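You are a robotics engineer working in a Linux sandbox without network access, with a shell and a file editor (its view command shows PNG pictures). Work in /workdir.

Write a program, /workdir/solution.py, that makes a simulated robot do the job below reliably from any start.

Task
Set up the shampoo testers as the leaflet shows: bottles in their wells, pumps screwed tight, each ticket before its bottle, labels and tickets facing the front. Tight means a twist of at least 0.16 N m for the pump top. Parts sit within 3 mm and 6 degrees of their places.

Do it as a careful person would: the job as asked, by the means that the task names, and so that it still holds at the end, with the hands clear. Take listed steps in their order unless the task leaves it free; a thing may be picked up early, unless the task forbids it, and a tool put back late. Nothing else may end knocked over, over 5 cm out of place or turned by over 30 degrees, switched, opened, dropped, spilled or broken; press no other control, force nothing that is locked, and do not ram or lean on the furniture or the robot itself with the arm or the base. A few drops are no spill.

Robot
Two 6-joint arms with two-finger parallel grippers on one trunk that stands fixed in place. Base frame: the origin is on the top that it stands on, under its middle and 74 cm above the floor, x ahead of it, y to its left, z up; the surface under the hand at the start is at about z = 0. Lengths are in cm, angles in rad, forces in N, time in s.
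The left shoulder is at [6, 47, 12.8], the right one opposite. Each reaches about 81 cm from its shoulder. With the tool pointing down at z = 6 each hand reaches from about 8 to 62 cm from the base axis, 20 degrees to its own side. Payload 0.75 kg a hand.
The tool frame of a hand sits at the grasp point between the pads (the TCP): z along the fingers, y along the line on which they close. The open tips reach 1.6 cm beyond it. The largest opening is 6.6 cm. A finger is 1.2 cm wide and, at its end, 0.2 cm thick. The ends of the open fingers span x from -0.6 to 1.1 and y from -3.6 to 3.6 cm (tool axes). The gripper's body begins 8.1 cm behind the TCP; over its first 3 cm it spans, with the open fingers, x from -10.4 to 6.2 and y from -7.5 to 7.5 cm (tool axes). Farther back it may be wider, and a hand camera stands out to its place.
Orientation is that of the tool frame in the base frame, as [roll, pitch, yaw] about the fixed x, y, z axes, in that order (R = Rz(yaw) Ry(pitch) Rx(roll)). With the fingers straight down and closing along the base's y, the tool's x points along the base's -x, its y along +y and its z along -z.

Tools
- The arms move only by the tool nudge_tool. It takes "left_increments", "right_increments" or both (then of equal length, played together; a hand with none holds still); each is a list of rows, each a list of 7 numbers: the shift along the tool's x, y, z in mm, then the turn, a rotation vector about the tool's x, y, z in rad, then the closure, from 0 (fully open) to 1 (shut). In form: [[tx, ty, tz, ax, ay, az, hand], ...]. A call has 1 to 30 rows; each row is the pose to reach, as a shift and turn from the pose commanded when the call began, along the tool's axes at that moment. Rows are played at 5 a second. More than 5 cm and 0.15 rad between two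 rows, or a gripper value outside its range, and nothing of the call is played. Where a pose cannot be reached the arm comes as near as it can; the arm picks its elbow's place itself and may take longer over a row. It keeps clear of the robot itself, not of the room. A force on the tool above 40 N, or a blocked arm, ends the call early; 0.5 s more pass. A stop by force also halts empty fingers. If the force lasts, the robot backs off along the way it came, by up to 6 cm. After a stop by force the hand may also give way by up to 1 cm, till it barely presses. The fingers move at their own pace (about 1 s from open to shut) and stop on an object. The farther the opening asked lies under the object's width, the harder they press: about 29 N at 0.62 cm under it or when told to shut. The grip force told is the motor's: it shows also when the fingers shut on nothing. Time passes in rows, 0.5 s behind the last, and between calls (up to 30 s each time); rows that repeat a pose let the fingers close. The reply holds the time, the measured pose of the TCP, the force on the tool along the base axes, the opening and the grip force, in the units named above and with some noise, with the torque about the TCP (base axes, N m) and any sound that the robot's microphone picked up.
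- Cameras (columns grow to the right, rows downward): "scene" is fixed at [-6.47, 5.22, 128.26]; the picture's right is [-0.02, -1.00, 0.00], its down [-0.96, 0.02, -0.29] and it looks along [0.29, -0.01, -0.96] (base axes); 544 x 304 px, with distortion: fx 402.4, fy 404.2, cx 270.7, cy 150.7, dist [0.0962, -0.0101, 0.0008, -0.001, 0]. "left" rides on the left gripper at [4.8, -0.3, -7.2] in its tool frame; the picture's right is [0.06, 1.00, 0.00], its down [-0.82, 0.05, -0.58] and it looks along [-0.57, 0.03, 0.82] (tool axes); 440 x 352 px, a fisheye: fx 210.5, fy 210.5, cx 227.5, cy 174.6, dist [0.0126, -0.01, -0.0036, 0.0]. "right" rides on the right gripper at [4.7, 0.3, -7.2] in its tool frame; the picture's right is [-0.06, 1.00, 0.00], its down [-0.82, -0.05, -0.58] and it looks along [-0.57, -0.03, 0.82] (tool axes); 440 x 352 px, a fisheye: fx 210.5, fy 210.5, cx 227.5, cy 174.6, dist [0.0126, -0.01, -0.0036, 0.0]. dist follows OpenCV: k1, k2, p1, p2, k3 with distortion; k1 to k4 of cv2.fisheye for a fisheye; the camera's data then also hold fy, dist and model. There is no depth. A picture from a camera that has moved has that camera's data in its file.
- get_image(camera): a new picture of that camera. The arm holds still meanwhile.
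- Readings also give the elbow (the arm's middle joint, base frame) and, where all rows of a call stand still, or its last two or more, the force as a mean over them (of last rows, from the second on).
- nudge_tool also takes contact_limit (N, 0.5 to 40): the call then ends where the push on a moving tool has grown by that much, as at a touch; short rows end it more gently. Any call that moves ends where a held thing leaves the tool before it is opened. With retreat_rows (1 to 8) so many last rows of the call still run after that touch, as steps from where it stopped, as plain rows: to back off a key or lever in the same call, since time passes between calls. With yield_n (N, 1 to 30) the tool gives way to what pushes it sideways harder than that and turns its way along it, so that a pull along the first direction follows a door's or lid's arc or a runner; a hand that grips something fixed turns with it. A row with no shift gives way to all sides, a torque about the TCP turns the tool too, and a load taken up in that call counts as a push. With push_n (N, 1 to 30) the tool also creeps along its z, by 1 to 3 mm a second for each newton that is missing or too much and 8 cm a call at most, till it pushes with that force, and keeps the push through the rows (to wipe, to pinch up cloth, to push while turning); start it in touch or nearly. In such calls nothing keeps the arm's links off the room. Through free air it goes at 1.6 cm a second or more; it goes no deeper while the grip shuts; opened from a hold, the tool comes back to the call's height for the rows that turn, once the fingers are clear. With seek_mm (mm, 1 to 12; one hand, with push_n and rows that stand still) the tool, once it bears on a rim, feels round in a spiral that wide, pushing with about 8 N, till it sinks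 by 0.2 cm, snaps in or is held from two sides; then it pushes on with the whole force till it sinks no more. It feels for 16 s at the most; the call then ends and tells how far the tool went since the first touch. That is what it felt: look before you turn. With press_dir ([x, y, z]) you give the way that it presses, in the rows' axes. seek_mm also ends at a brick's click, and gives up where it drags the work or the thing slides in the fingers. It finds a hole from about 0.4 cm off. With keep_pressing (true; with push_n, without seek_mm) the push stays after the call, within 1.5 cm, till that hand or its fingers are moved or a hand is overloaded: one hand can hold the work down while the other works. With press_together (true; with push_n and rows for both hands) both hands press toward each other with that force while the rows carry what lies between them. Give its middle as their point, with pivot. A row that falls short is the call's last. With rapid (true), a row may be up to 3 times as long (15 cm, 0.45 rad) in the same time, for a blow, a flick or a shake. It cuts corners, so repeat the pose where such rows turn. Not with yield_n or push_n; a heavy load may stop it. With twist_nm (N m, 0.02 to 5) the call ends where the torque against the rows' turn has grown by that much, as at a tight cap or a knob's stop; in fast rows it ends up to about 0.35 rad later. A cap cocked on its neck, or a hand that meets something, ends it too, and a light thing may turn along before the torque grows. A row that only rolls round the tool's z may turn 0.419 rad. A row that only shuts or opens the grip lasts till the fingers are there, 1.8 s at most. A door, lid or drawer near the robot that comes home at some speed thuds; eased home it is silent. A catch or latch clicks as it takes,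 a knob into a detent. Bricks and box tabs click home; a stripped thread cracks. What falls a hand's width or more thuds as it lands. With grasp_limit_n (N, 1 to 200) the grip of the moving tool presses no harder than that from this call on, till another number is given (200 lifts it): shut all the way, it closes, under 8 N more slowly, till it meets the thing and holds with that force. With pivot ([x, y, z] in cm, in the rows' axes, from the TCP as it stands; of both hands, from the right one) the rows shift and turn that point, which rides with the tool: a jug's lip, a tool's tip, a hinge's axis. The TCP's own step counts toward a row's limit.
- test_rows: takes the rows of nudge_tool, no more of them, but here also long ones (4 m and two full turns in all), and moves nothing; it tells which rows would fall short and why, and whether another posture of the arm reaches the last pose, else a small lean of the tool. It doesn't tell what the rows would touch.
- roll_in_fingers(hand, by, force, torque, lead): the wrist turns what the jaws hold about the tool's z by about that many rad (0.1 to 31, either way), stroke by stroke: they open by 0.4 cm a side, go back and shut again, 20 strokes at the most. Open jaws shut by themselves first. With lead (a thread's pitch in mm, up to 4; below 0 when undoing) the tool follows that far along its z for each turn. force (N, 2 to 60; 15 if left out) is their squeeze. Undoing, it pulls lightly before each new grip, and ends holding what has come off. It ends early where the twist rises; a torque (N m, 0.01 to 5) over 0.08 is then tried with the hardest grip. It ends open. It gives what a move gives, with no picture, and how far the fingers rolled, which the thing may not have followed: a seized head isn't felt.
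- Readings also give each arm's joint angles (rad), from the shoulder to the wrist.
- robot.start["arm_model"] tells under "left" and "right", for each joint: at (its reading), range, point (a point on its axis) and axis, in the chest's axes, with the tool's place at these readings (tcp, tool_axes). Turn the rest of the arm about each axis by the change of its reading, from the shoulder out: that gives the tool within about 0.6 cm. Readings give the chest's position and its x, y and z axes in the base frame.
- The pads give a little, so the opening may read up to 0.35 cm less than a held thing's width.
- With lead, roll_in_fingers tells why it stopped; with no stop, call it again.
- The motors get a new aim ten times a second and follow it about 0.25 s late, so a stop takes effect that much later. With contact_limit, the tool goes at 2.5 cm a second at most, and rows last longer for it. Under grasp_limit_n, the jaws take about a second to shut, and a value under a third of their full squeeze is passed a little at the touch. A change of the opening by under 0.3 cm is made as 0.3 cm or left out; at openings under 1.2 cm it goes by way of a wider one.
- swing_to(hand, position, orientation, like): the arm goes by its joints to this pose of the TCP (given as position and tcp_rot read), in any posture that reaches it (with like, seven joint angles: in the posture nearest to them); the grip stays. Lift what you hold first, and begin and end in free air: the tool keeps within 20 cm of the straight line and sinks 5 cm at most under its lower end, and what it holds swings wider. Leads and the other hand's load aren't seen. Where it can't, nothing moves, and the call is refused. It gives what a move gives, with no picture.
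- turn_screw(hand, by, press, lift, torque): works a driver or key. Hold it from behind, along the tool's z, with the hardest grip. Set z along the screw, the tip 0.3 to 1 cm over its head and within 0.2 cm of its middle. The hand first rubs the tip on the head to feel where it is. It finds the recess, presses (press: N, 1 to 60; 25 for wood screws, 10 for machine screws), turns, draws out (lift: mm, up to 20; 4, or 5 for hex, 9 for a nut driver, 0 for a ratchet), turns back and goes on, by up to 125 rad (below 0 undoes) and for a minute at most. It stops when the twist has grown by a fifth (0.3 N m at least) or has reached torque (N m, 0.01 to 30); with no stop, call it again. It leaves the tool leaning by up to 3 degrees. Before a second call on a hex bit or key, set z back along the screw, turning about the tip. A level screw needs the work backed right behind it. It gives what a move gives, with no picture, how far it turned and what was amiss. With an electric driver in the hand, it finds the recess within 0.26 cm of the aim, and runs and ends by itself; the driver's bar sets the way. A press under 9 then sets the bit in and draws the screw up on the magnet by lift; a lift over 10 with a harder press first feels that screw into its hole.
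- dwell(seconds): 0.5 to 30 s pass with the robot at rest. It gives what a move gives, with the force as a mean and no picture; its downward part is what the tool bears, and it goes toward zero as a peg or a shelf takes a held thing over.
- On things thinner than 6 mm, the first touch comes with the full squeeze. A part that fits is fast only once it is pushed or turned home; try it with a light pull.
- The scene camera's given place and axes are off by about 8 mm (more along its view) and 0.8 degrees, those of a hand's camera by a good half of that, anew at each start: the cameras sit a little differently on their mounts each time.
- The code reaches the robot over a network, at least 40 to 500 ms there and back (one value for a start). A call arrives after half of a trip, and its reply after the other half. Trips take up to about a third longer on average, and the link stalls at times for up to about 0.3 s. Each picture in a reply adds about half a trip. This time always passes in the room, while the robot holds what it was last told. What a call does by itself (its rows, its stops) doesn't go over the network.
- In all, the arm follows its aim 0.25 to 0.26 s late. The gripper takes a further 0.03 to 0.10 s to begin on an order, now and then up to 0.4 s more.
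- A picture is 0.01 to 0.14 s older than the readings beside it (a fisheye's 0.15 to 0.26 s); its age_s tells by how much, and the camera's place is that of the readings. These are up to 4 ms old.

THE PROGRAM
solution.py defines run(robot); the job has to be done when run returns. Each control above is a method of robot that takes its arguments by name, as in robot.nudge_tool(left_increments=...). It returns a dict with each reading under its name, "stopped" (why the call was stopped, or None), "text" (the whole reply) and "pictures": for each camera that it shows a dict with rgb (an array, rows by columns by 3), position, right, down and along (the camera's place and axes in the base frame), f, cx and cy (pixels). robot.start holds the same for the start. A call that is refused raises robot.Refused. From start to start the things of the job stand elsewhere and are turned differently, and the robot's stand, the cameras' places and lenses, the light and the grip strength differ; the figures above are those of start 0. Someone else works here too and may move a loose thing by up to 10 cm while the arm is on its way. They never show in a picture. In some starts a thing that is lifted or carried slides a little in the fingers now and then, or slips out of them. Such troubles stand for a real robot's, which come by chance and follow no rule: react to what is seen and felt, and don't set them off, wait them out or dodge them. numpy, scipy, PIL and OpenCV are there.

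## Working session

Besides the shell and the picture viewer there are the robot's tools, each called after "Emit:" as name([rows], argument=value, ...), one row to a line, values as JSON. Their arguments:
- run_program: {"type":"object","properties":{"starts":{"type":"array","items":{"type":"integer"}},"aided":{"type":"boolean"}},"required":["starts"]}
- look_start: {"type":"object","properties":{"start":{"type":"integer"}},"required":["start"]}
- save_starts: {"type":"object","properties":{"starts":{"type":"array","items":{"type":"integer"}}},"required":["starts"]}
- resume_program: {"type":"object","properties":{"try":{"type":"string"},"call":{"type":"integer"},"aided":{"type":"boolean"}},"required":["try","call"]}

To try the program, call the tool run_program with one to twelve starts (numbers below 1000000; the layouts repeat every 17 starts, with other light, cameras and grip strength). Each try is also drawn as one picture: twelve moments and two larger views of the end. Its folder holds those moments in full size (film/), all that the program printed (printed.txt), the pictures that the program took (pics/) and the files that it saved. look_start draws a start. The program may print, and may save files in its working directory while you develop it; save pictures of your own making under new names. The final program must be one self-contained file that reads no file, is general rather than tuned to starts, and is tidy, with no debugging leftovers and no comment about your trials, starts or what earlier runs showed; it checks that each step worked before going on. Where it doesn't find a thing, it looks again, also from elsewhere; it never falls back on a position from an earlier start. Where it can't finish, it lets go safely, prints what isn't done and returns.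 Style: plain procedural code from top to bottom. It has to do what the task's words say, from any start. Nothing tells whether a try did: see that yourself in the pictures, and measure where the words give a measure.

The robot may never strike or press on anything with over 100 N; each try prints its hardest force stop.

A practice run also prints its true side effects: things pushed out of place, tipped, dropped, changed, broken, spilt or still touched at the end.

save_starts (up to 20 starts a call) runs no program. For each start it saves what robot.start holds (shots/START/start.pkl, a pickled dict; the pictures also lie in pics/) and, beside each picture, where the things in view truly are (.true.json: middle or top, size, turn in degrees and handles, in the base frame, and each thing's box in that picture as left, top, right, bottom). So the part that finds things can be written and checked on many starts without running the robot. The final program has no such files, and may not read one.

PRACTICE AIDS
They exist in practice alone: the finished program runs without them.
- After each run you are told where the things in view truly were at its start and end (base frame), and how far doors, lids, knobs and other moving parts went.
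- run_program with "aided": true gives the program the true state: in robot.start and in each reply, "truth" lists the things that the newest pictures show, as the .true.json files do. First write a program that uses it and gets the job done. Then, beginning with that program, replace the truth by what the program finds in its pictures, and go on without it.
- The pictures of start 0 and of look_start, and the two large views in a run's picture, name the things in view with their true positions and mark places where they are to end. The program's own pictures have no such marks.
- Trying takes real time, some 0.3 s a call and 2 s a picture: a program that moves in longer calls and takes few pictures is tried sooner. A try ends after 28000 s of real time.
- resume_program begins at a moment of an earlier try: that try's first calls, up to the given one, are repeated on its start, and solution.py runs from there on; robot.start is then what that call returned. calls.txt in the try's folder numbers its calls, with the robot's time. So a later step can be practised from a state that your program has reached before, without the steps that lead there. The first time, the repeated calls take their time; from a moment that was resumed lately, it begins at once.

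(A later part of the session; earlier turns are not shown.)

Emit:
run_program(starts=[51,52,53,54,55,56,57,58,59,60,61,62], aided=true)

```text
start 51: the program ran to its end; ended at 1638 s after 875 calls; force stops 0; side effects: none; picture: runs/045_start51/film.png
truly, at the start (base frame, cm): tester stand middle [40.1, -0.7, 1.7], turned -93.0 degrees; wild fig tester middle [33.3, 19.0, 5.3], turned -68.0 degrees; wild fig ticket middle [28.6, 0.0, 3.1], turned -93.0 degrees; olive leaf tester middle [46.2, 30.6, 5.3], turned -146.0 degrees; olive leaf ticket middle [28.2, -7.5, 3.1], turned -93.0 degrees; almond tester middle [23.0, 23.1, 5.3], turned 61.0 degrees; almond ticket middle [29.1, 7.4, 3.1], turned -93.0 degrees; pump top middle [23.0, 3.6, 1.3], turned -50.0 degrees; pump top middle [22.6, -19.7, 1.3], turned -175.0 degrees; pump top middle [29.2, -15.6, 0.8], turned 51.0 degrees; pump holder middle [39.7, -24.2, 4.9], turned -93.0 degrees; ticket rest middle [28.6, 0.0, 1.1], turned -93.0 degrees; leaflet middle [61.2, 10.6, 13.3], turned -92.0 degrees; lane divider middle [36.5, 42.0, 5.9], turned 0.0 degrees; divider rest middle [36.5, 42.0, 1.5], turned 0.0 degrees; new bud box middle [28.0, 53.2, 3.8], turned 86.0 degrees
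truly, at the end (base frame, cm): tester stand middle [40.1, -0.7, 1.7], turned -93.0 degrees; wild fig tester middle [42.6, 8.6, 6.1], turned -93.0 degrees; wild fig ticket middle [36.1, 9.1, 4.2], turned -93.0 degrees; olive leaf tester middle [42.0, -0.7, 6.1], turned -94.0 degrees; olive leaf ticket middle [35.5, -0.5, 4.2], turned -93.0 degrees; almond tester middle [41.3, -10.3, 6.1], turned -94.0 degrees; almond ticket middle [35.0, -9.9, 4.2], turned -94.0 degrees; pump top middle [41.6, -9.6, 7.6], turned 157.0 degrees; pump top middle [42.2, 0.0, 7.6], turned 162.0 degrees; pump top middle [42.6, 9.3, 7.6], turned 176.0 degrees; new bud box middle [28.0, 53.2, 3.8], turned 86.0 degrees; lane divider middle [36.5, 42.0, 5.9], turned 0.0 degrees; new bud box middle [36.8, 53.2, 3.8], turned -93.0 degrees; divider rest middle [36.5, 42.0, 1.5], turned 0.0 degrees; new bud box middle [45.6, 53.2, 3.8], turned -82.0 degrees; pump holder middle [39.7, -24.3, 4.9], turned -93.0 degrees
0.8 yaw-1 tilt1]
 869  1626   look#146 stand:83/163 olive bo:93/38 pump 2:86/24 est[-0.09 1.92 0.78 yaw-1 tilt0] true[-0.10 1.90 foot0.8 yaw-1 tilt0]
 869  1626   see_nozzle True [1.3  0.45 0.  ] [-0.01  0.02  9.32] yaw-103 sum12.5 true[yaw-105 top13.4 tilt0]
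 869  1626  put_in_place pump 3 almond bottle
 869  1626  tighten pump 3
 873  1631   look#147 stand:84/164 almond b:95/38 pump 3:92/24 est[9.39 2.00 0.81 yaw-1 tilt1] true[9.52 1.70 foot0.8 yaw-1 tilt0]
 873  1631   see_nozzle True [ 1.23  0.39 -3.  ] [-0.02  0.04  9.29] yaw-106 sum12.4 true[yaw-110 top13.4 tilt0]
 873  1631  put_in_place fig ticket stand
 873  1631  put_in_place olive ticket stand
 873  1631  put_in_place almond ticket stand
The testers are set up.
VERDICT OK 1638s 875 calls fb 0.3/0/0 ft 0.2/0/0 fp 13.4 ob 0.2/-1/0 ot 0.1/0/0 op 13.4 ab 0.1/-1/0 at 0.1/-1/0 ap 13.4
settles 79 err pct [0.13 0.21 0.26 0.52] calls 1.9 {'left': array([ 8., 13.,  9.,  3.,  2.,  6.]), 'right': array([ 5., 11.,  8.,  3.,  2.,  4.])}

start 52: the program ran to its end; ended at 1826 s after 778 calls; force stops 0; side effects: none; picture: runs/045_start52/film.png
truly, at the start (base frame, cm): tester stand middle [40.1, 8.1, 1.7], turned 77.0 degrees; wild fig tester middle [34.6, 30.2, 5.3], turned 113.0 degrees; wild fig ticket middle [20.1, 13.1, 3.1], turned -63.0 degrees; olive leaf tester middle [44.0, 33.2, 5.3], turned -127.0 degrees; olive leaf ticket middle [23.5, 6.4, 3.1], turned -63.0 degrees; almond tester middle [17.8, 30.8, 5.3], turned 14.0 degrees; almond ticket middle [16.7, 19.8, 3.1], turned -63.0 degrees; pump top middle [13.1, -19.8, 1.3], turned -58.0 degrees; pump top middle [47.2, -19.5, 1.3], turned -93.0 degrees; pump top middle [17.8, -16.6, 1.3], turned -179.0 degrees; pump holder middle [27.8, -18.7, 4.9], turned -85.0 degrees; lane divider middle [36.5, 47.0, 5.9], turned 0.0 degrees; ticket rest middle [20.1, 13.1, 1.1], turned -63.0 degrees; divider rest middle [36.5, 47.0, 1.5], turned 0.0 degrees; leaflet middle [64.7, 12.3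, 13.3], turned -93.0 degrees; new bud box middle [28.0, 58.2, 3.8], turned 86.0 degrees
truly, at the end (base frame, cm): tester stand middle [40.1, 8.1, 1.7], turned 77.0 degrees; wild fig tester middle [36.2, -0.8, 6.1], turned 78.0 degrees; wild fig ticket middle [42.3, -2.1, 4.2], turned 76.0 degrees; olive leaf tester middle [38.3, 8.5, 6.1], turned 75.0 degrees; olive leaf ticket middle [44.6, 7.1, 4.2], turned 77.0 degrees; almond tester middle [40.6, 17.8, 6.1], turned 76.0 degrees; almond ticket middle [46.8, 16.2, 4.2], turned 77.0 degrees; pump top middle [38.5, 9.2, 7.6], turned 169.0 degrees; pump top middle [36.9, -0.6, 7.6], turned 100.0 degrees; pump top middle [40.9, 18.5, 7.6], turned 154.0 degrees; lane divider middle [36.5, 47.0, 5.9], turned 0.0 degrees; new bud box middle [28.0, 58.2, 3.8], turned 86.0 degrees; divider rest middle [36.5, 47.0, 1.5], turned 0.0 degrees; new bud box middle [36.8, 58.2, 3.8], turned -93.0 degrees; pump holder middle [27.8, -18.7, 4.9], turned -84.0 degrees; new bud box middle [45.6, 58.2, 3.8], turned -82.0 degrees
tle
 767  1801  tighten pump 2
 772  1814   look#140 stand:68/186 olive bo:84/38 pump 2:76/24 est[-0.06 1.82 0.88 yaw-1 tilt0] true[-0.02 1.84 foot0.8 yaw-2 tilt0]
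 772  1814   see_nozzle True [1.17 0.44 0.  ] [0.01 0.01 9.29] yaw94 sum12.4 true[yaw92 top13.4 tilt0]
 772  1814  put_in_place pump 3 almond bottle
 772  1814  tighten pump 3
 776  1820   look#141 stand:67/147 almond b:95/38 pump 3:92/24 est[9.54 1.76 0.89 yaw-1 tilt1] true[9.56 1.69 foot0.8 yaw-1 tilt0]
 776  1820   see_nozzle True [1.25 0.53 0.  ] [ 0.   -0.01  9.36] yaw79 sum12.4 true[yaw77 top13.4 tilt0]
 776  1820  put_in_place fig ticket stand
 776  1820  put_in_place olive ticket stand
 776  1820  put_in_place almond ticket stand
The testers are set up.
VERDICT OK 1825s 778 calls fb 0.1/1/0 ft 0.2/-1/2 fp 13.4 ob 0.1/-2/0 ot 0.1/0/0 op 13.4 ab 0.1/-1/0 at 0.1/0/2 ap 13.4
settles 75 err pct [0.12 0.16 0.22 0.72] calls 1.0 {'left': array([ 6., 12., 10.,  1.,  3.,  4.]), 'right': array([ 6., 15.,  4.,  2.,  2.,  6.])}

start 53: the program ran to its end; ended at 2602 s after 1480 calls; force stops 0; side effects: none; picture: runs/045_start53/film.png
truly, at the start (base frame, cm): tester stand middle [37.8, 9.2, 1.7], turned -88.0 degrees; wild fig tester middle [37.7, 35.6, 5.3], turned -89.0 degrees; wild fig ticket middle [18.3, 15.7, 3.1], turned -64.0 degrees; olive leaf tester middle [45.0, 34.4, 5.3], turned -54.0 degrees; olive leaf ticket middle [21.6, 8.9, 3.1], turned -64.0 degrees; almond tester middle [28.5, 33.4, 5.3], turned 23.0 degrees; almond ticket middle [15.1, 22.4, 3.1], turned -64.0 degrees; pump top middle [6.2, -15.9, 1.3], turned 20.0 degrees; pump top middle [15.0, 8.0, 1.3], turned -127.0 degrees; pump top middle [35.6, -15.4, 1.7], turned -97.0 degrees; lane divider middle [36.5, 47.0, 5.9], turned 0.0 degrees; pump holder middle [26.3, -15.9, 4.9], turned -104.0 degrees; divider rest middle [36.5, 47.0, 1.5], turned 0.0 degrees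; new bud box middle [36.8, 58.2, 3.8], turned -93.0 degrees; new bud box middle [28.0, 58.2, 3.8], turned 86.0 degrees; ticket rest middle [18.3, 15.7, 1.1], turned -64.0 degrees
truly, at the end (base frame, cm): tester stand middle [37.8, 9.2, 1.7], turned -88.0 degrees; wild fig tester middle [39.3, 18.7, 6.1], turned -89.0 degrees; wild fig ticket middle [32.9, 18.6, 4.2], turned -87.0 degrees; olive leaf tester middle [39.6, 9.2, 6.1], turned -87.0 degrees; olive leaf ticket middle [22.7, 18.3, 0.2], turned 107.0 degrees; almond tester middle [39.9, -0.2, 6.1], turned -88.0 degrees; almond ticket middle [14.4, 22.2, 3.1], turned -63.0 degrees; pump top middle [40.0, 18.5, 7.6], turned 72.0 degrees; pump top middle [39.4, 8.5, 7.6], turned -19.0 degrees; pump top middle [39.2, -0.2, 7.6], turned -89.0 degrees; new bud box middle [28.0, 58.2, 3.8], turned 86.0 degrees; lane divider middle [36.5, 47.0, 5.9], turned 0.0 degrees; divider rest middle [36.5, 47.0, 1.5], turned 0.0 degrees; new bud box middle [45.6, 58.2, 3.8], turned -82.0 degrees; pump holder middle [26.3, -15.9, 4.9], turned -104.0 degrees; ticket rest middle [17.9, 15.5, 1.1], turned -63.0 degrees
est[0.06 1.85 0.81 yaw1 tilt1] true[0.06 1.80 foot0.8 yaw1 tilt0]
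1473  2584   see_nozzle True [1.26 0.43 0.  ] [0.   0.05 9.32] yaw70 sum15.8 true[yaw69 top13.4 tilt0]
1473  2584  put_in_place pump 3 almond bottle
1473  2584  tighten pump 3
1478  2597   look#325 stand:88/167 almond b:94/39 pump 3:88/24 est[9.27 1.74 0.93 yaw-0 tilt1] true[9.47 1.77 foot0.8 yaw0 tilt0]
1478  2597   see_nozzle True [1.31 0.45 0.  ] [-0.03 -0.03  9.42] yaw-2 sum12.4 true[yaw-1 top13.4 tilt0]
1478  2597  put_in_place fig ticket stand
1478  2597  put_in_place olive ticket stand
1478  2597   plan_move olive ticket stand -> None 
1478  2597  put_in_place -> False 
Not done: putting the olive ticket into its slot, and all later steps.
VERDICT FAIL 2601s 1480 calls fb 0.1/-1/0 ft 0.1/1/0 fp 13.4 ob 0.1/1/0 ot 14.5/-165/90! op 13.4 ab 0.0/0/0 at 29.6/25/2! ap 13.4
settles 127 err pct [0.09 0.12 0.17 0.98] calls 1.6 {'left': array([ 8., 11.,  8.,  3.,  4.,  5.]), 'right': array([ 6., 16.,  4.,  4.,  2.,  4.])}

start 54: the program ran to its end; ended at 1669 s after 837 calls; force stops 0; side effects: none; picture: runs/045_start54/film.png
truly, at the start (base frame, cm): tester stand middle [28.2, 2.8, 1.7], turned -92.0 degrees; wild fig tester middle [42.9, 15.8, 5.3], turned -74.0 degrees; wild fig ticket middle [15.3, -0.9, 3.1], turned -89.0 degrees; olive leaf tester middle [41.7, 28.6, 5.3], turned -145.0 degrees; olive leaf ticket middle [15.4, -8.4, 3.1], turned -89.0 degrees; almond tester middle [31.2, 24.1, 5.3], turned -12.0 degrees; almond ticket middle [15.2, 6.6, 3.1], turned -89.0 degrees; pump top middle [43.1, -7.9, 1.3], turned -36.0 degrees; pump top middle [44.5, 3.5, 2.3], turned 72.0 degrees; pump top middle [17.5, -25.1, 1.3], turned -68.0 degrees; pump holder middle [24.9, -22.7, 4.9], turned -106.0 degrees; ticket rest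 middle [15.3, -0.9, 1.1], turned -89.0 degrees; lane divider middle [31.5, 42.0, 5.9], turned 0.0 degrees; leaflet middle [58.4, 5.6, 13.3], turned -91.0 degrees; divider rest middle [31.5, 42.0, 1.5], turned 0.0 degrees; new bud box middle [31.8, 53.2, 3.8], turned -93.0 degrees
truly, at the end (base frame, cm): tester stand middle [28.2, 2.8, 1.7], turned -92.0 degrees; wild fig tester middle [30.2, 12.3, 6.1], turned -92.0 degrees; wild fig ticket middle [23.9, 12.4, 4.2], turned -92.0 degrees; olive leaf tester middle [30.1, 2.8, 6.1], turned -92.0 degrees; olive leaf ticket middle [23.7, 3.0, 4.2], turned -92.0 degrees; almond tester middle [29.8, -6.7, 6.1], turned -93.0 degrees; almond ticket middle [23.3, -6.4, 4.2], turned -92.0 degrees; pump top middle [29.6, 11.9, 7.6], turned -53.0 degrees; pump top middle [30.8, 2.4, 7.6], turned 64.0 degrees; pump top middle [29.3, -7.2, 7.6], turned -40.0 degrees; new bud box middle [23.0, 53.2, 3.8], turned 86.0 degrees; lane divider middle [31.5, 42.0, 5.9], turned 0.0 degrees; new bud box middle [31.8, 53.2, 3.8], turned -93.0 degrees; divider rest middle [31.5, 42.0, 1.5], turned 0.0 degrees; new bud box middle [40.6, 53.2, 3.8], turned -82.0 degrees; pump holder middle [24.9, -22.7, 4.9], turned -106.0 degrees
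 bottle
 826  1648  tighten pump 2
 830  1653   look#150 stand:79/203 olive bo:93/39 pump 2:73/24 est[0.03 1.83 0.84 yaw-1 tilt0] true[-0.07 1.90 foot0.8 yaw-0 tilt0]
 830  1653   see_nozzle True [0.92 0.34 0.  ] [0.01 0.02 9.38] yaw157 sum18.2 true[yaw156 top13.4 tilt0]
 830  1653  put_in_place pump 3 almond bottle
 830  1653  tighten pump 3
 835  1665   look#151 stand:83/206 almond b:95/38 pump 3:87/22 est[9.51 1.74 0.83 yaw-1 tilt1] true[9.44 1.93 foot0.8 yaw-1 tilt0]
 835  1665   see_nozzle True [ 1.18  0.45 -3.  ] [ 0.01 -0.02  9.35] yaw53 sum12.7 true[yaw52 top13.4 tilt0]
 835  1665  put_in_place fig ticket stand
 835  1665  put_in_place olive ticket stand
 835  1665  put_in_place almond ticket stand
The testers are set up.
VERDICT OK 1669s 837 calls fb 0.1/0/0 ft 0.1/0/3 fp 13.4 ob 0.2/0/0 ot 0.2/0/0 op 13.4 ab 0.2/-1/0 at 0.2/0/0 ap 13.4
settles 79 err pct [0.12 0.16 0.23 0.59] calls 1.0 {'left': array([ 6., 13.,  9.,  1.,  2.,  5.]), 'right': array([4., 9., 6., 1., 2., 7.])}

start 55: the program did not end by itself; ended at 267 s after 126 calls; force stops 0; side effects: none; picture: runs/045_start55/film.png
truly, at the start (base frame, cm): tester stand middle [29.9, 6.3, 1.7], turned -87.0 degrees; wild fig tester middle [29.7, 26.6, 5.3], turned 33.0 degrees; wild fig ticket middle [13.5, 7.1, 3.1], turned -105.0 degrees; olive leaf tester middle [42.5, 27.2, 5.3], turned -84.0 degrees; olive leaf ticket middle [11.6, -0.1, 3.1], turned -105.0 degrees; almond tester middle [21.6, 28.9, 5.3], turned -31.0 degrees; almond ticket middle [15.3, 14.4, 3.1], turned -105.0 degrees; pump top middle [32.3, -31.1, 1.8], turned -175.0 degrees; pump top middle [42.3, -18.4, 1.3], turned -137.0 degrees; pump top middle [9.7, -13.2, 1.3], turned 159.0 degrees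; pump holder middle [29.8, -26.6, 4.9], turned -85.0 degrees; leaflet middle [54.4, -0.8, 13.3], turned -85.0 degrees; lane divider middle [31.5, 42.0, 5.9], turned 0.0 degrees; ticket rest middle [13.5, 7.1, 1.1], turned -105.0 degrees; divider rest middle [31.5, 42.0, 1.5], turned 0.0 degrees; new bud box middle [31.8, 53.2, 3.8], turned -93.0 degrees
truly, at the end (base frame, cm): tester stand middle [29.9, 6.3, 1.7], turned -87.0 degrees; wild fig tester middle [29.7, 26.6, 5.3], turned 33.0 degrees; wild fig ticket middle [13.5, 7.1, 3.1], turned -105.0 degrees; olive leaf tester middle [42.5, 27.2, 5.3], turned -84.0 degrees; olive leaf ticket middle [11.6, -0.1, 3.1], turned -105.0 degrees; almond tester middle [21.6, 28.9, 5.3], turned -31.0 degrees; almond ticket middle [15.3, 14.4, 3.1], turned -105.0 degrees; pump top middle [32.3, -31.1, 1.8], turned -175.0 degrees; pump top middle [42.3, -18.4, 1.3], turned -137.0 degrees; pump top middle [9.7, -13.2, 1.3], turned 159.0 degrees; new bud box middle [23.0, 53.2, 3.8], turned 86.0 degrees; lane divider middle [31.5, 42.0, 5.9], turned 0.0 degrees; new bud box middle [31.8, 53.2, 3.8], turned -93.0 degrees; divider rest middle [31.5, 42.0, 1.5], turned 0.0 degrees; pump holder middle [29.8, -26.6, 4.9], turned -85.0 degrees; new bud box middle [40.6, 53.2, 3.8], turned -82.0 degrees
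   4     8  explore 
  44    88   find stand -> True 
  44    88   find rest -> True 
  44    88   find holder -> True 
  44    88   find leaflet -> True 
  44    88   find fig bottle -> True 
  44    88   find olive bottle -> True 
  44    88   find almond bottle -> True 
  44    88   find fig ticket -> True 
  44    88   find olive ticket -> False 
  44    88   find almond ticket -> True 
  44    88   read_leaflet  -> ('fig', 'olive', 'almond') 
  85   184   find olive ticket -> False 
  85   184   read_leaflet  -> ('fig', 'olive', 'almond')

start 56: the program ran to its end; ended at 1465 s after 776 calls; force stops 0; side effects: none; picture: runs/045_start56/film.png
truly, at the start (base frame, cm): tester stand middle [34.9, 4.4, 1.7], turned -82.0 degrees; wild fig tester middle [29.6, 24.5, 5.3], turned -84.0 degrees; wild fig ticket middle [18.2, 5.4, 3.1], turned -96.0 degrees; olive leaf tester middle [37.9, 28.1, 5.3], turned -122.0 degrees; olive leaf ticket middle [17.4, -2.0, 3.1], turned -96.0 degrees; almond tester middle [11.6, 26.1, 5.3], turned 26.0 degrees; almond ticket middle [19.0, 12.9, 3.1], turned -96.0 degrees; pump top middle [8.2, -21.2, 1.3], turned -36.0 degrees; pump top middle [27.7, -11.2, 1.3], turned -103.0 degrees; pump top middle [15.3, -30.0, 1.3], turned -50.0 degrees; pump holder middle [20.7, -22.0, 4.9], turned -96.0 degrees; ticket rest middle [18.2, 5.4, 1.1], turned -96.0 degrees; leaflet middle [56.1, 11.3, 13.3], turned -90.0 degrees; lane divider middle [31.5, 42.0, 5.9], turned 0.0 degrees; divider rest middle [31.5, 42.0, 1.5], turned 0.0 degrees; new bud box middle [31.8, 53.2, 3.8], turned -93.0 degrees
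truly, at the end (base frame, cm): tester stand middle [34.9, 4.4, 1.7], turned -82.0 degrees; wild fig tester middle [35.4, 14.1, 6.1], turned -82.0 degrees; wild fig ticket middle [29.1, 13.1, 4.2], turned -82.0 degrees; olive leaf tester middle [36.6, 4.6, 6.1], turned -83.0 degrees; olive leaf ticket middle [30.3, 3.7, 4.2], turned -82.0 degrees; almond tester middle [37.9, -4.9, 6.1], turned -82.0 degrees; almond ticket middle [31.5, -5.8, 4.2], turned -82.0 degrees; pump top middle [36.8, 5.3, 7.6], turned 170.0 degrees; pump top middle [35.9, 13.5, 7.6], turned 42.0 degrees; pump top middle [38.0, -4.2, 7.6], turned 173.0 degrees; new bud box middle [23.0, 53.2, 3.8], turned 86.0 degrees; lane divider middle [31.5, 42.0, 5.9], turned 0.0 degrees; new bud box middle [31.8, 53.2, 3.8], turned -93.0 degrees; divider rest middle [31.5, 42.0, 1.5], turned 0.0 degrees; new bud box middle [40.6, 53.2, 3.8], turned -82.0 degrees; pump holder middle [20.7, -22.1, 4.9], turned -96.0 degrees
765  1444  tighten pump 2
 769  1449   look#143 stand:76/201 olive bo:93/39 pump 2:58/22 est[-0.03 1.88 0.79 yaw-1 tilt1] true[0.04 1.71 foot0.8 yaw-1 tilt0]
 769  1449   see_nozzle True [1.16 0.58 0.  ] [-0.02  0.05  9.34] yaw-108 sum12.5 true[yaw-108 top13.4 tilt0]
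 769  1449  put_in_place pump 3 almond bottle
 769  1449  tighten pump 3
 774  1460   look#144 stand:92/140 almond b:94/38 pump 3:91/22 est[9.58 1.88 0.85 yaw-0 tilt1] true[9.63 1.68 foot0.8 yaw-0 tilt0]
 774  1460   see_nozzle True [1.37 0.52 3.  ] [0.01 0.02 9.3 ] yaw-106 sum12.4 true[yaw-105 top13.4 tilt0]
 774  1460  put_in_place fig ticket stand
 774  1460  put_in_place olive ticket stand
 774  1460  put_in_place almond ticket stand
The testers are set up.
VERDICT OK 1464s 776 calls fb 0.1/0/0 ft 0.1/0/0 fp 13.4 ob 0.1/-1/0 ot 0.1/0/0 op 13.4 ab 0.1/0/0 at 0.2/0/2 ap 13.4
settles 75 err pct [0.12 0.17 0.26 0.32] calls 1.1 {'left': array([ 6., 12.,  7.,  3.,  2.,  5.]), 'right': array([ 5., 13., 10.,  2.,  2.,  5.])}

start 57: the program did not end by itself; ended at 215 s after 86 calls; force stops 0; side effects: none; picture: runs/045_start57/film.png
truly, at the start (base frame, cm): tester stand middle [35.8, 10.6, 1.7], turned -101.0 degrees; wild fig tester middle [34.4, 32.9, 5.3], turned -74.0 degrees; wild fig ticket middle [20.4, 9.0, 3.1], turned -95.0 degrees; olive leaf tester middle [47.2, 30.7, 5.3], turned -95.0 degrees; olive leaf ticket middle [19.9, 1.6, 3.1], turned -95.0 degrees; almond tester middle [17.5, 30.5, 5.3], turned -17.0 degrees; almond ticket middle [21.0, 16.5, 3.1], turned -95.0 degrees; pump top middle [13.4, -1.3, 1.3], turned -148.0 degrees; pump top middle [45.8, -24.9, 1.3], turned 156.0 degrees; pump top middle [59.3, -24.3, 1.3], turned -109.0 degrees; pump holder middle [44.2, -15.8, 4.9], turned -89.0 degrees; ticket rest middle [20.4, 9.0, 1.1], turned -95.0 degrees; leaflet middle [64.5, 11.6, 13.3], turned -87.0 degrees; lane divider middle [36.5, 47.0, 5.9], turned 0.0 degrees; divider rest middle [36.5, 47.0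, 1.5], turned 0.0 degrees
truly, at the end (base frame, cm): tester stand middle [35.8, 10.6, 1.7], turned -101.0 degrees; wild fig tester middle [34.4, 32.9, 5.3], turned -74.0 degrees; wild fig ticket middle [20.4, 9.0, 3.1], turned -95.0 degrees; olive leaf tester middle [47.2, 30.7, 5.3], turned -95.0 degrees; olive leaf ticket middle [19.9, 1.6, 3.1], turned -95.0 degrees; almond tester middle [17.5, 30.5, 5.3], turned -17.0 degrees; almond ticket middle [21.0, 16.5, 3.1], turned -95.0 degrees; pump top middle [13.4, -1.3, 1.3], turned -148.0 degrees; pump top middle [45.8, -24.9, 1.3], turned 156.0 degrees; pump top middle [59.3, -24.3, 1.3], turned -109.0 degrees; pump holder middle [44.2, -15.8, 4.9], turned -89.0 degrees; lane divider middle [36.5, 47.0, 5.9], turned 0.0 degrees; new bud box middle [28.0, 58.2, 3.8], turned 86.0 degrees; divider rest middle [36.5, 47.0, 1.5], turned 0.0 degrees; new bud box middle [36.8, 58.2, 3.8], turned -93.0 degrees; new bud box middle [45.6, 58.2, 3.8], turned -82.0 degrees
   4     9  explore 
  44    99   find stand -> True 
  44    99   find rest -> True 
  44    99   find holder -> True 
  44    99   find leaflet -> True 
  44    99   find fig bottle -> True 
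  44    99   find olive bottle -> True 
  44    99   find almond bottle -> True 
  44    99   find fig ticket -> True 
  44    99   find olive ticket -> True 
  44    99   find almond ticket -> True 
  44    99   read_leaflet  -> ('fig', 'olive', 'almond') 
  47   117   look#0 stand:94/138 
  50   122   look#1 
  53   126   look#2 stand:82/64 
  56   132   look#3 stand:95/175 
  56   132   find pump 1 -> True (13s)
  56   132   study fig bottle
  60   155    look#4 stand:83/141 fig bott:74/78 
  60   155   study olive bottle
  63   160    look#5 stand:77/116 olive bo:75/72~0.2,1 
  63   160   study almond bottle
  66   166    look#6 almond b:84/75 
  66   166   study fig ticket
  69   174    look#7 stand:84/111 fig tick:91/32 
  69   174   study olive ticket
  73   184    look#8 stand:78/173 olive ti:94/31 
  73   184   study almond ticket
  76   189    look#9 stand:74/234 almond t:93/32 
  76   189   study pump 1
  80   200    look#10 stand:71/53 pump 1:63/67~0.2,0 
  83   207    look#11 pump 1:85/77 
  83   207   study pump 2

start 58: the program ran to its end; ended at 1221 s after 545 calls; force stops 0; side effects: none; picture: runs/045_start58/film.png
truly, at the start (base frame, cm): tester stand middle [34.3, 19.7, 1.7], turned -93.0 degrees; wild fig tester middle [36.6, 46.1, 5.3], turned -89.0 degrees; wild fig ticket middle [18.6, 21.7, 3.1], turned -109.0 degrees; olive leaf tester middle [49.8, 43.4, 5.3], turned -86.0 degrees; olive leaf ticket middle [16.1, 14.6, 3.1], turned -109.0 degrees; almond tester middle [23.9, 40.5, 5.3], turned -12.0 degrees; almond ticket middle [21.0, 28.8, 3.1], turned -109.0 degrees; pump top middle [14.7, -4.1, 1.3], turned 7.0 degrees; pump top middle [28.4, -13.5, 1.3], turned -131.0 degrees; pump top middle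 [49.2, 21.3, 1.3], turned -18.0 degrees; ticket rest middle [18.6, 21.7, 1.1], turned -109.0 degrees; lane divider middle [36.5, 57.0, 5.9], turned 0.0 degrees; divider rest middle [36.5, 57.0, 1.5], turned 0.0 degrees
truly, at the end (base frame, cm): tester stand middle [34.3, 19.7, 1.7], turned -93.0 degrees; wild fig tester middle [36.7, 29.0, 6.1], turned -96.0 degrees; wild fig ticket middle [18.6, 21.7, 3.1], turned -109.0 degrees; olive leaf tester middle [36.0, 19.5, 6.1], turned -95.0 degrees; olive leaf ticket middle [16.1, 14.6, 3.1], turned -109.0 degrees; almond tester middle [35.7, 10.0, 6.1], turned -94.0 degrees; almond ticket middle [21.0, 28.8, 3.1], turned -109.0 degrees; pump top middle [14.7, -4.1, 1.2], turned 7.0 degrees; pump top middle [36.7, 29.8, 7.6], turned 177.0 degrees; pump top middle [36.3, 20.2, 7.6], turned 158.0 degrees; lane divider middle [36.5, 57.0, 5.9], turned 0.0 degrees; divider rest middle [36.5, 57.0, 1.5], turned 0.0 degrees; new bud box middle [28.0, 68.2, 3.8], turned 86.0 degrees; ticket rest middle [18.6, 21.7, 1.1], turned -109.0 degrees; new bud box middle [36.8, 68.2, 3.8], turned -93.0 degrees; new bud box middle [45.6, 68.2, 3.8], turned -82.0 degrees
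.32] yaw-88 sum16.3 true[yaw-90 top13.4 tilt0]
 539  1209  put_in_place pump 2 olive bottle
 539  1209  tighten pump 2
 543  1214   look#95 stand:89/240 olive bo:83/38 pump 2:76/23 est[0.00 1.70 0.92 yaw-1 tilt0] true[0.11 1.71 foot0.8 yaw-2 tilt0]
 543  1214   see_nozzle True [1.19 0.4  3.  ] [-0.02  0.01  9.38] yaw-107 sum12.5 true[yaw-109 top13.4 tilt0]
 543  1214  put_in_place pump 3 almond bottle
 543  1214   plan_move pump 3 almond bottle -> None 
 543  1214  put_in_place -> False 
 543  1214  put_in_place pump 1 almond bottle
 543  1214  put_in_place -> False 
 543  1214  put_in_place pump 2 almond bottle
 543  1214  put_in_place -> False 
Not done: putting a pump on the almond bottle, and all later steps.
VERDICT FAIL 1220s 545 calls fb 0.2/-3/0 ft 13.9/-16/0! fp 13.4 ob 0.1/-2/0 ot 14.6/-16/0! op 13.4 ab 0.2/-1/0 at 20.1/-16/0! ap None!
settles 45 err pct [0.1  0.13 0.19 0.23] calls 0.6 {'left': array([4., 9., 8., 1., 2., 6.]), 'right': array([ 4., 11.,  9.,  2.,  2.,  6.])}

start 59: the program ran to its end; ended at 1814 s after 977 calls; force stops 0; side effects: none; picture: runs/045_start59/film.png
truly, at the start (base frame, cm): tester stand middle [34.8, 10.4, 1.7], turned -85.0 degrees; wild fig tester middle [33.8, 36.8, 5.3], turned -95.0 degrees; wild fig ticket middle [21.4, 6.4, 3.1], turned -95.0 degrees; olive leaf tester middle [45.5, 34.5, 5.3], turned -135.0 degrees; olive leaf ticket middle [20.7, -1.1, 3.1], turned -95.0 degrees; almond tester middle [20.8, 28.7, 5.3], turned 118.0 degrees; almond ticket middle [22.0, 13.9, 3.1], turned -95.0 degrees; pump top middle [28.8, -19.1, 1.3], turned -95.0 degrees; pump top middle [37.7, -8.6, 1.8], turned -51.0 degrees; pump top middle [45.0, -17.1, 1.3], turned 11.0 degrees; pump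 holder middle [37.7, -12.9, 4.9], turned -85.0 degrees; ticket rest middle [21.4, 6.4, 1.1], turned -95.0 degrees; lane divider middle [36.5, 47.0, 5.9], turned 0.0 degrees; divider rest middle [36.5, 47.0, 1.5], turned 0.0 degrees; leaflet middle [65.5, 9.8, 13.3], turned -86.0 degrees; new bud box middle [36.8, 58.2, 3.8], turned -93.0 degrees
truly, at the end (base frame, cm): tester stand middle [34.8, 10.4, 1.7], turned -85.0 degrees; wild fig tester middle [35.8, 20.0, 6.1], turned -87.0 degrees; wild fig ticket middle [29.4, 19.5, 4.2], turned -85.0 degrees; olive leaf tester middle [36.5, 10.6, 6.1], turned -86.0 degrees; olive leaf ticket middle [30.2, 9.9, 4.2], turned -86.0 degrees; almond tester middle [37.3, 1.2, 6.1], turned -86.0 degrees; almond ticket middle [31.0, 0.6, 4.2], turned -86.0 degrees; pump top middle [36.0, 20.7, 7.6], turned 168.0 degrees; pump top middle [37.5, 1.8, 7.6], turned 161.0 degrees; pump top middle [36.3, 9.9, 7.6], turned -20.0 degrees; lane divider middle [36.5, 47.0, 5.9], turned 0.0 degrees; new bud box middle [28.0, 58.2, 3.8], turned 86.0 degrees; divider rest middle [36.5, 47.0, 1.5], turned 0.0 degrees; new bud box middle [36.8, 58.2, 3.8], turned -93.0 degrees; new bud box middle [45.6, 58.2, 3.8], turned -82.0 degrees; pump holder middle [37.8, -13.0, 4.9], turned -85.0 degrees
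67  1800  tighten pump 2
 971  1804   look#188 stand:77/198 olive bo:83/38 pump 2:76/24 est[-0.07 1.68 0.83 yaw-0 tilt0] true[-0.05 1.71 foot0.8 yaw-1 tilt0]
 971  1804   see_nozzle True [0.98 0.5  0.  ] [0.02 0.   9.4 ] yaw66 sum15.8 true[yaw65 top13.4 tilt0]
 971  1804  put_in_place pump 3 almond bottle
 971  1804  tighten pump 3
 975  1809   look#189 stand:87/151 almond b:94/38 pump 3:68/24 est[9.39 1.67 0.91 yaw-1 tilt0] true[9.38 1.69 foot0.8 yaw-1 tilt0]
 975  1809   see_nozzle True [1.07 0.43 0.  ] [-0.01  0.01  9.32] yaw-114 sum12.5 true[yaw-114 top13.4 tilt0]
 975  1809  put_in_place fig ticket stand
 975  1809  put_in_place olive ticket stand
 975  1809  put_in_place almond ticket stand
The testers are set up.
VERDICT OK 1814s 977 calls fb 0.1/-2/0 ft 0.1/0/0 fp 13.4 ob 0.1/-1/0 ot 0.1/-1/0 op 13.4 ab 0.1/-1/0 at 0.1/-1/0 ap 13.4
settles 89 err pct [0.1  0.15 0.22 0.35] calls 1.4 {'left': array([ 5., 12.,  4.,  2.,  2.,  5.]), 'right': array([ 8., 20.,  4.,  1.,  2.,  6.])}

start 60: the program ran to its end; ended at 1732 s after 905 calls; force stops 0; side effects: none; picture: runs/045_start60/film.png
truly, at the start (base frame, cm): tester stand middle [30.7, 18.4, 1.7], turned -97.0 degrees; wild fig tester middle [28.4, 46.9, 5.3], turned -95.0 degrees; wild fig ticket middle [13.2, 21.1, 3.1], turned -67.0 degrees; olive leaf tester middle [43.3, 40.7, 5.3], turned -147.0 degrees; olive leaf ticket middle [16.2, 14.3, 3.1], turned -67.0 degrees; almond tester middle [19.5, 44.0, 5.3], turned -25.0 degrees; almond ticket middle [10.3, 28.0, 3.1], turned -67.0 degrees; pump top middle [24.7, 3.8, 2.0], turned 62.0 degrees; pump top middle [39.0, 4.2, 1.3], turned 103.0 degrees; pump top middle [42.1, -11.0, 1.3], turned -38.0 degrees; lane divider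 middle [31.5, 57.0, 5.9], turned 0.0 degrees; divider rest middle [31.5, 57.0, 1.5], turned 0.0 degrees; ticket rest middle [13.2, 21.1, 1.1], turned -67.0 degrees; new bud box middle [23.0, 68.2, 3.8], turned 86.0 degrees; new bud box middle [31.8, 68.2, 3.8], turned -93.0 degrees; new bud box middle [40.6, 68.2, 3.8], turned -82.0 degrees
truly, at the end (base frame, cm): tester stand middle [30.7, 18.4, 1.7], turned -97.0 degrees; wild fig tester middle [33.5, 27.7, 6.1], turned -96.0 degrees; wild fig ticket middle [27.3, 28.4, 4.2], turned -96.0 degrees; olive leaf tester middle [32.5, 18.2, 6.1], turned -97.0 degrees; olive leaf ticket middle [26.2, 18.9, 4.2], turned -97.0 degrees; almond tester middle [31.5, 8.7, 6.1], turned -98.0 degrees; almond ticket middle [14.4, 31.0, 0.2], turned -67.0 degrees; pump top middle [33.8, 27.0, 7.6], turned 20.0 degrees; pump top middle [33.3, 18.1, 7.6], turned 86.0 degrees; pump top middle [30.8, 8.9, 7.6], turned -102.0 degrees; lane divider middle [31.5, 57.0, 5.9], turned 0.0 degrees; divider rest middle [31.5, 57.0, 1.5], turned 0.0 degrees; new bud box middle [23.0, 68.2, 3.8], turned 86.0 degrees; ticket rest middle [13.2, 21.3, 1.1], turned -67.0 degrees; new bud box middle [40.6, 68.2, 3.8], turned -82.0 degrees
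.81 foot0.8 yaw0 tilt0]
 899  1720   see_nozzle True [1.38 0.56 0.  ] [0.01 0.01 9.44] yaw-176 sum19.6 true[yaw-177 top13.4 tilt0]
 899  1720  put_in_place pump 3 almond bottle
 899  1720  tighten pump 3
 903  1725   look#175 stand:89/212 almond b:95/38 pump 3:68/21 est[9.45 1.79 0.86 yaw-2 tilt0] true[9.53 1.98 foot0.8 yaw-1 tilt0]
 903  1725   see_nozzle True [ 1.31  0.48 -3.  ] [-0.   -0.01  9.37] yaw-3 sum12.5 true[yaw-5 top13.4 tilt0]
 903  1725  put_in_place fig ticket stand
 903  1725  put_in_place olive ticket stand
 903  1725  put_in_place almond ticket stand
 903  1725   plan_move almond ticket stand -> None 
 903  1725  put_in_place -> False 
Not done: putting the almond ticket into its slot, and all later steps.
VERDICT FAIL 1732s 905 calls fb 0.1/1/0 ft 0.1/1/0 fp 13.4 ob 0.1/0/0 ot 0.1/0/0 op 13.4 ab 0.2/-1/0 at 24.2/30/90! ap 13.4
settles 88 err pct [0.1  0.14 0.19 0.58] calls 0.7 {'left': array([7., 9., 8., 2., 2., 4.]), 'right': array([ 7., 10.,  7.,  3.,  3., 11.])}

start 61: the program ran to its end; ended at 1522 s after 746 calls; force stops 0; side effects: none; picture: runs/045_start61/film.png
truly, at the start (base frame, cm): tester stand middle [41.9, 19.2, 1.7], turned -78.0 degrees; wild fig tester middle [36.1, 41.3, 5.3], turned -106.0 degrees; wild fig ticket middle [19.9, 21.2, 3.1], turned -89.0 degrees; olive leaf tester middle [46.9, 42.1, 5.3], turned -116.0 degrees; olive leaf ticket middle [20.0, 13.7, 3.1], turned -89.0 degrees; almond tester middle [26.6, 44.1, 5.3], turned -33.0 degrees; almond ticket middle [19.7, 28.7, 3.1], turned -89.0 degrees; pump top middle [22.3, -0.7, 1.6], turned 6.0 degrees; pump top middle [36.2, -14.3, 1.3], turned 116.0 degrees; pump top middle [15.4, 10.3, 1.9], turned -92.0 degrees; pump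 holder middle [32.8, -2.1, 4.9], turned -89.0 degrees; lane divider middle [36.5, 57.0, 5.9], turned 0.0 degrees; ticket rest middle [19.9, 21.2, 1.1], turned -89.0 degrees; divider rest middle [36.5, 57.0, 1.5], turned 0.0 degrees; new bud box middle [28.0, 68.2, 3.8], turned 86.0 degrees; new bud box middle [36.8, 68.2, 3.8], turned -93.0 degrees
truly, at the end (base frame, cm): tester stand middle [41.9, 19.2, 1.7], turned -78.0 degrees; wild fig tester middle [41.5, 28.9, 6.1], turned -78.0 degrees; wild fig ticket middle [35.4, 27.5, 4.2], turned -78.0 degrees; olive leaf tester middle [43.6, 19.6, 6.1], turned -80.0 degrees; olive leaf ticket middle [37.4, 18.3, 4.2], turned -78.0 degrees; almond tester middle [45.7, 10.3, 6.1], turned -80.0 degrees; almond ticket middle [39.4, 9.1, 4.2], turned -78.0 degrees; pump top middle [45.4, 11.0, 7.6], turned -162.0 degrees; pump top middle [42.2, 28.7, 7.6], turned 72.0 degrees; pump top middle [43.7, 20.4, 7.6], turned 171.0 degrees; lane divider middle [36.5, 57.0, 5.9], turned 0.0 degrees; divider rest middle [36.5, 57.0, 1.5], turned 0.0 degrees; new bud box middle [28.0, 68.2, 3.8], turned 86.0 degrees; ticket rest middle [19.8, 21.2, 1.1], turned -89.0 degrees; new bud box middle [36.8, 68.2, 3.8], turned -93.0 degrees; new bud box middle [45.6, 68.2, 3.8], turned -82.0 degrees
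  1503  tighten pump 2
 740  1509   look#138 stand:75/163 olive bo:87/38 pump 2:83/21 est[-0.06 1.89 0.85 yaw-2 tilt1] true[-0.04 1.75 foot0.8 yaw-2 tilt0]
 740  1509   see_nozzle True [1.53 0.69 0.  ] [-0.    0.03  9.32] yaw-109 sum12.4 true[yaw-111 top13.4 tilt0]
 740  1509  put_in_place pump 3 almond bottle
 740  1509  tighten pump 3
 744  1516   look#139 stand:83/198 almond b:95/38 pump 3:92/24 est[9.52 1.78 0.88 yaw-2 tilt0] true[9.50 1.87 foot0.8 yaw-2 tilt0]
 744  1516   see_nozzle True [1.41 0.63 0.  ] [-0.    0.01  9.32] yaw-82 sum12.4 true[yaw-84 top13.4 tilt0]
 744  1516  put_in_place fig ticket stand
 744  1516  put_in_place olive ticket stand
 744  1516  put_in_place almond ticket stand
The testers are set up.
VERDICT OK 1522s 746 calls fb 0.1/0/0 ft 0.0/0/0 fp 13.4 ob 0.0/-2/0 ot 0.1/0/0 op 13.4 ab 0.1/-2/0 at 0.2/0/0 ap 13.4
settles 73 err pct [0.11 0.15 0.21 0.29] calls 1.0 {'left': array([ 7., 10.,  9.,  3.,  2.,  3.]), 'right': array([ 4., 12.,  8.,  2.,  3.,  6.])}

start 62: the program ran to its end; ended at 1732 s after 767 calls; force stops 0; side effects: none; picture: runs/045_start62/film.png
truly, at the start (base frame, cm): tester stand middle [36.9, 10.2, 1.7], turned -98.0 degrees; wild fig tester middle [36.1, 33.2, 5.3], turned -93.0 degrees; wild fig ticket middle [20.7, 17.3, 3.1], turned -110.0 degrees; olive leaf tester middle [44.0, 34.9, 5.3], turned -126.0 degrees; olive leaf ticket middle [18.2, 10.3, 3.1], turned -110.0 degrees; almond tester middle [17.0, 36.3, 5.3], turned -43.0 degrees; almond ticket middle [23.2, 24.4, 3.1], turned -110.0 degrees; pump top middle [46.0, -23.4, 1.3], turned -77.0 degrees; pump top middle [21.8, -19.7, 1.2], turned 106.0 degrees; pump top middle [46.2, -10.6, 1.3], turned -98.0 degrees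; pump holder middle [34.6, -13.2, 4.9], turned -98.0 degrees; ticket rest middle [20.7, 17.3, 1.1], turned -110.0 degrees; lane divider middle [36.5, 52.0, 5.9], turned 0.0 degrees; divider rest middle [36.5, 52.0, 1.5], turned 0.0 degrees; leaflet middle [64.2, 22.9, 13.3], turned -85.0 degrees
truly, at the end (base frame, cm): tester stand middle [36.9, 10.2, 1.7], turned -98.0 degrees; wild fig tester middle [39.9, 19.4, 6.1], turned -97.0 degrees; wild fig ticket middle [33.6, 20.2, 4.2], turned -98.0 degrees; olive leaf tester middle [38.7, 10.0, 6.1], turned -98.0 degrees; olive leaf ticket middle [32.4, 10.9, 4.2], turned -98.0 degrees; almond tester middle [37.3, 0.7, 6.1], turned -98.0 degrees; almond ticket middle [30.9, 1.5, 4.2], turned -98.0 degrees; pump top middle [39.5, 20.0, 7.6], turned -145.0 degrees; pump top middle [38.8, 10.7, 7.6], turned 169.0 degrees; pump top middle [37.5, 1.3, 7.6], turned 162.0 degrees; lane divider middle [36.5, 52.0, 5.9], turned 0.0 degrees; new bud box middle [28.0, 63.2, 3.8], turned 86.0 degrees; divider rest middle [36.5, 52.0, 1.5], turned 0.0 degrees; new bud box middle [36.8, 63.2, 3.8], turned -93.0 degrees; ticket rest middle [20.5, 17.5, 1.1], turned -109.0 degrees; new bud box middle [45.6, 63.2, 3.8], turned -82.0 degrees
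1714  tighten pump 2
 761  1720   look#142 stand:77/206 olive bo:85/38 pump 2:77/22 est[-0.12 1.87 0.80 yaw0 tilt1] true[-0.05 1.81 foot0.8 yaw0 tilt0]
 761  1720   see_nozzle True [1.18 0.53 0.  ] [-0.03  0.03  9.36] yaw-93 sum12.4 true[yaw-93 top13.4 tilt0]
 761  1720  put_in_place pump 3 almond bottle
 761  1720  tighten pump 3
 765  1726   look#143 stand:88/192 almond b:94/35 pump 3:79/29~0.1,5 est[9.40 1.77 0.89 yaw1 tilt0] true[9.35 1.72 foot0.8 yaw0 tilt0]
 765  1726   see_nozzle True [ 1.09  0.73 -6.  ] [-0.05 -0.01  9.74] yaw-79 sum12.1 true[yaw-100 top13.4 tilt0]
 765  1726  put_in_place fig ticket stand
 765  1726  put_in_place olive ticket stand
 765  1726  put_in_place almond ticket stand
The testers are set up.
VERDICT OK 1732s 767 calls fb 0.1/1/0 ft 0.1/0/0 fp 13.4 ob 0.1/0/0 ot 0.1/0/0 op 13.4 ab 0.2/0/0 at 0.1/0/2 ap 13.4
settles 71 err pct [0.1  0.16 0.25 0.41] calls 1.1 {'left': array([ 7., 10.,  8.,  1.,  2.,  6.]), 'right': array([ 7., 13.,  6.,  5.,  2.,  4.])}
```

```bash
cd /workdir; free -m; cat /sys/fs/cgroup/memory.max /sys/fs/cgroup/memory.events /sys/fs/cgroup/memory.peak 2>/dev/null; tail -3 runs/045_start55/calls.txt | cut -c1-200; tail -3 runs/045_start57/calls.txt| cut -c1-200; ls -la runs/045_start55 | head; df -h /workdir | tail -1; du -sh runs
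```

```text
               total        used        free      shared  buff/cache   available
Mem:            3984         364        3321          13         531        3620
Swap:              0           0           0
124 265.8 s nudge_tool
125 266.9 s dwell
126 267.0 s get_image
84 213.3 s nudge_tool
85 214.7 s dwell
86 215.0 s get_image
total 1248
drwxr-xr-x   4 agent agent    4096 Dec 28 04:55 .
drwxr-xr-x 103 agent agent    4096 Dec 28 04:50 ..
-rw-r--r--   1 agent agent    2504 Jan  1  1970 calls.txt
drwxr-xr-x   2 agent agent    4096 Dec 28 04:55 film
-rw-r--r--   1 agent agent 1245840 Jan  1  1970 film.png
drwxr-xr-x   2 agent agent    4096 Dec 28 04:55 pics
-rw-r--r--   1 agent agent     551 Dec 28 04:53 printed.txt
-rw-r--r--   1 agent agent     111 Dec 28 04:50 solution.py
/dev/vda        252G  9.4G   72G  12% /
4.1G	runs
```

```bash
cd /workdir && for s in 51 52 53 54 56 58 59 60 61 62; do echo "== $s"; grep -v '^$' runs/045_start$s/printed.txt | grep -E "False|STOP|TEXT|lose|None|go_to|feel_in|fallen" | grep -v -E "roll |lower 0 " | sed -E 's/^ *([0-9]+) +[0-9]+ +/\1 /' | cut -c1-75 | awk '{printf "%s; ", $0}' | cut -c1-1100; echo; done
```

```text
== 51
452 go_to off 0.60 [-0.36  0.46 -0.14]; 491 go_to off 0.61 [-0.29  0.46 -0.28]; 495 go_to off 0.69 [ 0.22 -0.21  0.62]; 510 go_to off 0.77 [ 0.09 -0.31  0.7 ]; 590 go_to off 0.83 [0.06 0.   0.83]; 605 go_to off 0.63 [ 0.02 -0.03 -0.63]; 657 go_to off 0.80 [0.22 0.16 0.75]; 791 go_to off 0.60 [ 0.06  0.57 -0.19]; 

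== 52
632 go_to off 0.68 [ 0.31  0.03 -0.6 ]; 647 lower 0.9 -> False 1.59 Fz 9.6; 

== 53
726 lower 0.9 -> False 1.66 Fz 15.9; 745 lower 0.9 -> False 1.60 Fz 10.3; 768 lower 0.9 -> False 1.60 Fz 14.7; 773 put_down -> False ; 795 lower 0.9 -> False 1.42 Fz 11.4; 814 lower 0.9 -> False 1.44 Fz 12.3; 832 lower 0.9 -> False 1.48 Fz 11.5; 837 put_down -> False ; 837 put_aside -> False ; 839 lose olive ticket -> None ; 857 recheck_fixtures  -> None ; 857 find_fallen olive ticket True 0.55 [20.94 11.56  2.67] [ 0.43 -0.9   0.; 864 lose olive ticket -> None ; 865 pick_up -> False ; 881 recheck_fixtures  -> None ; 881 find_fallen olive ticket True 0.47 [21.27 11.15  2.8 ] [ 0.44 -0.9  -0.; 889 lose olive ticket -> None ; 890 pick_up -> False ; 906 recheck_fixtures  -> None ; 906 find_fallen olive ticket True 0.45 [21.45 11.09  2.6 ] [ 0.43 -0.9   0.; 914 lose olive ticket -> None ; 915 pick_up -> False ; 931 recheck_fixtures  -> None ; 931 find_fallen olive ticket True 0.47 [22.29  9.03  0.51] [-0.01  0.    1.; 1013 lower 0.9 -> False 1.59 Fz 14.3; 1031 lower 0.9 -> False 1.54 Fz 14.5; 1056 lower 0.9 -> False 1.63 Fz 15.5; 1061 put_down -> False ; 1124 put_down -> False ; 1145 low

== 54
216 go_to off 0.63 [ 0.05 -0.15  0.61]; 698 lower 0.9 -> False 1.67 Fz 21.3; 743 lower 0.9 -> False 1.57 Fz 11.5; 

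== 56
521 go_to off 0.71 [ 0.28  0.03 -0.65]; 555 go_to off 0.90 [ 0.21  0.1  -0.87]; 569 go_to off 0.73 [ 0.22  0.1  -0.68]; 573 go_to off 0.90 [-0.08 -0.14  0.89]; 591 go_to off 0.65 [ 0.17  0.04 -0.62]; 652 go_to off 0.87 [0.81 0.02 0.33]; 669 lower 0.9 -> False 1.63 Fz 15.6; 685 lower 0.9 -> False 1.59 Fz 15.4; 

== 58
44 find olive ticket -> False ; 166 plan_move pump 3 stand -> None ; 491 plan_move pump 3 almond bottle -> None ; 491 put_in_place -> False ; 491 put_in_place -> False ; 491 put_in_place -> False ; 517 plan_move pump 3 almond bottle -> None ; 517 put_in_place -> False ; 517 put_in_place -> False ; 517 put_in_place -> False ; 543 plan_move pump 3 almond bottle -> None ; 543 put_in_place -> False ; 543 put_in_place -> False ; 543 put_in_place -> False ; VERDICT FAIL 1220s 545 calls fb 0.2/-3/0 ft 13.9/-16/0! fp 13.4 ob 0.1/-2/0; 

== 59
269 go_to failed right [35.2  19.59 23.47] q [ 1.31  0.97  0.37 -0.79  0.91; 271 go_to off 0.71 [-0.62 -0.1  -0.32]; 304 lose pump 1 -> None ; 322 recheck_fixtures  -> None ; 322 find_fallen pump 1 True 0.73 [34.84 19.45 12.04] [0.41 0.35 0.84] (30s); 573 go_to off 0.60 [ 0.53 -0.25  0.12]; 638 go_to off 0.64 [ 0.1  -0.13 -0.61]; 708 watch_ticket right fig ticket -> False ; 759 lower 0.9 -> False 1.56 Fz 17.5; 811 lower 0.9 -> False 2.11 Fz 16.5; 833 lower 0.9 -> False 2.10 Fz 15.4; 853 lower 0.9 -> False 2.02 Fz 15.9; 858 put_down -> False ; 861 go_to failed left [13.37 17.51 10.24] q [ 1.91 -0.07  2.47 -1.21  1.12 ; 903 recheck_fixtures  -> None ; 

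== 60
117 pick_up -> False ; 679 watch_ticket right fig ticket -> False ; 747 watch_ticket right almond ticket -> False ; 756 lower 0.9 -> False 1.79 Fz 15.3; 769 lower 0.9 -> False 1.80 Fz 18.6; 779 lower 0.9 -> False 1.79 Fz 18.3; 782 put_down -> False ; 783 go_to failed right [-3.3  16.74 14.73] q [ 2.    0.96  0.7  -1.18  1.34; 783 watch_ticket right almond ticket -> False ; 810 recheck_fixtures  -> None ; 822 lose almond ticket -> None ; 823 pick_up -> False ; 840 recheck_fixtures  -> None ; 840 find_fallen almond ticket True 0.94 [17.08 31.73  0.24] [-0.92 -0.39 -0; 843 plan_move almond ticket stand -> None ; 843 put_in_place -> False ; 873 plan_move almond ticket stand -> None ; 873 put_in_place -> False ; 903 plan_move almond ticket stand -> None ; 903 put_in_place -> False ; 

== 61
599 go_to off 0.73 [ 0.14 -0.07 -0.71]; 659 go_to failed right [27.46 11.74 13.16] q [ 1.43  0.59  1.38 -1.26  0.75; 659 watch_ticket right olive ticket -> False ; 

== 62
215 go_to off 0.67 [ 0.21 -0.12  0.63]; 444 go_to off 0.69 [-0.02 -0.   -0.69]; 
```

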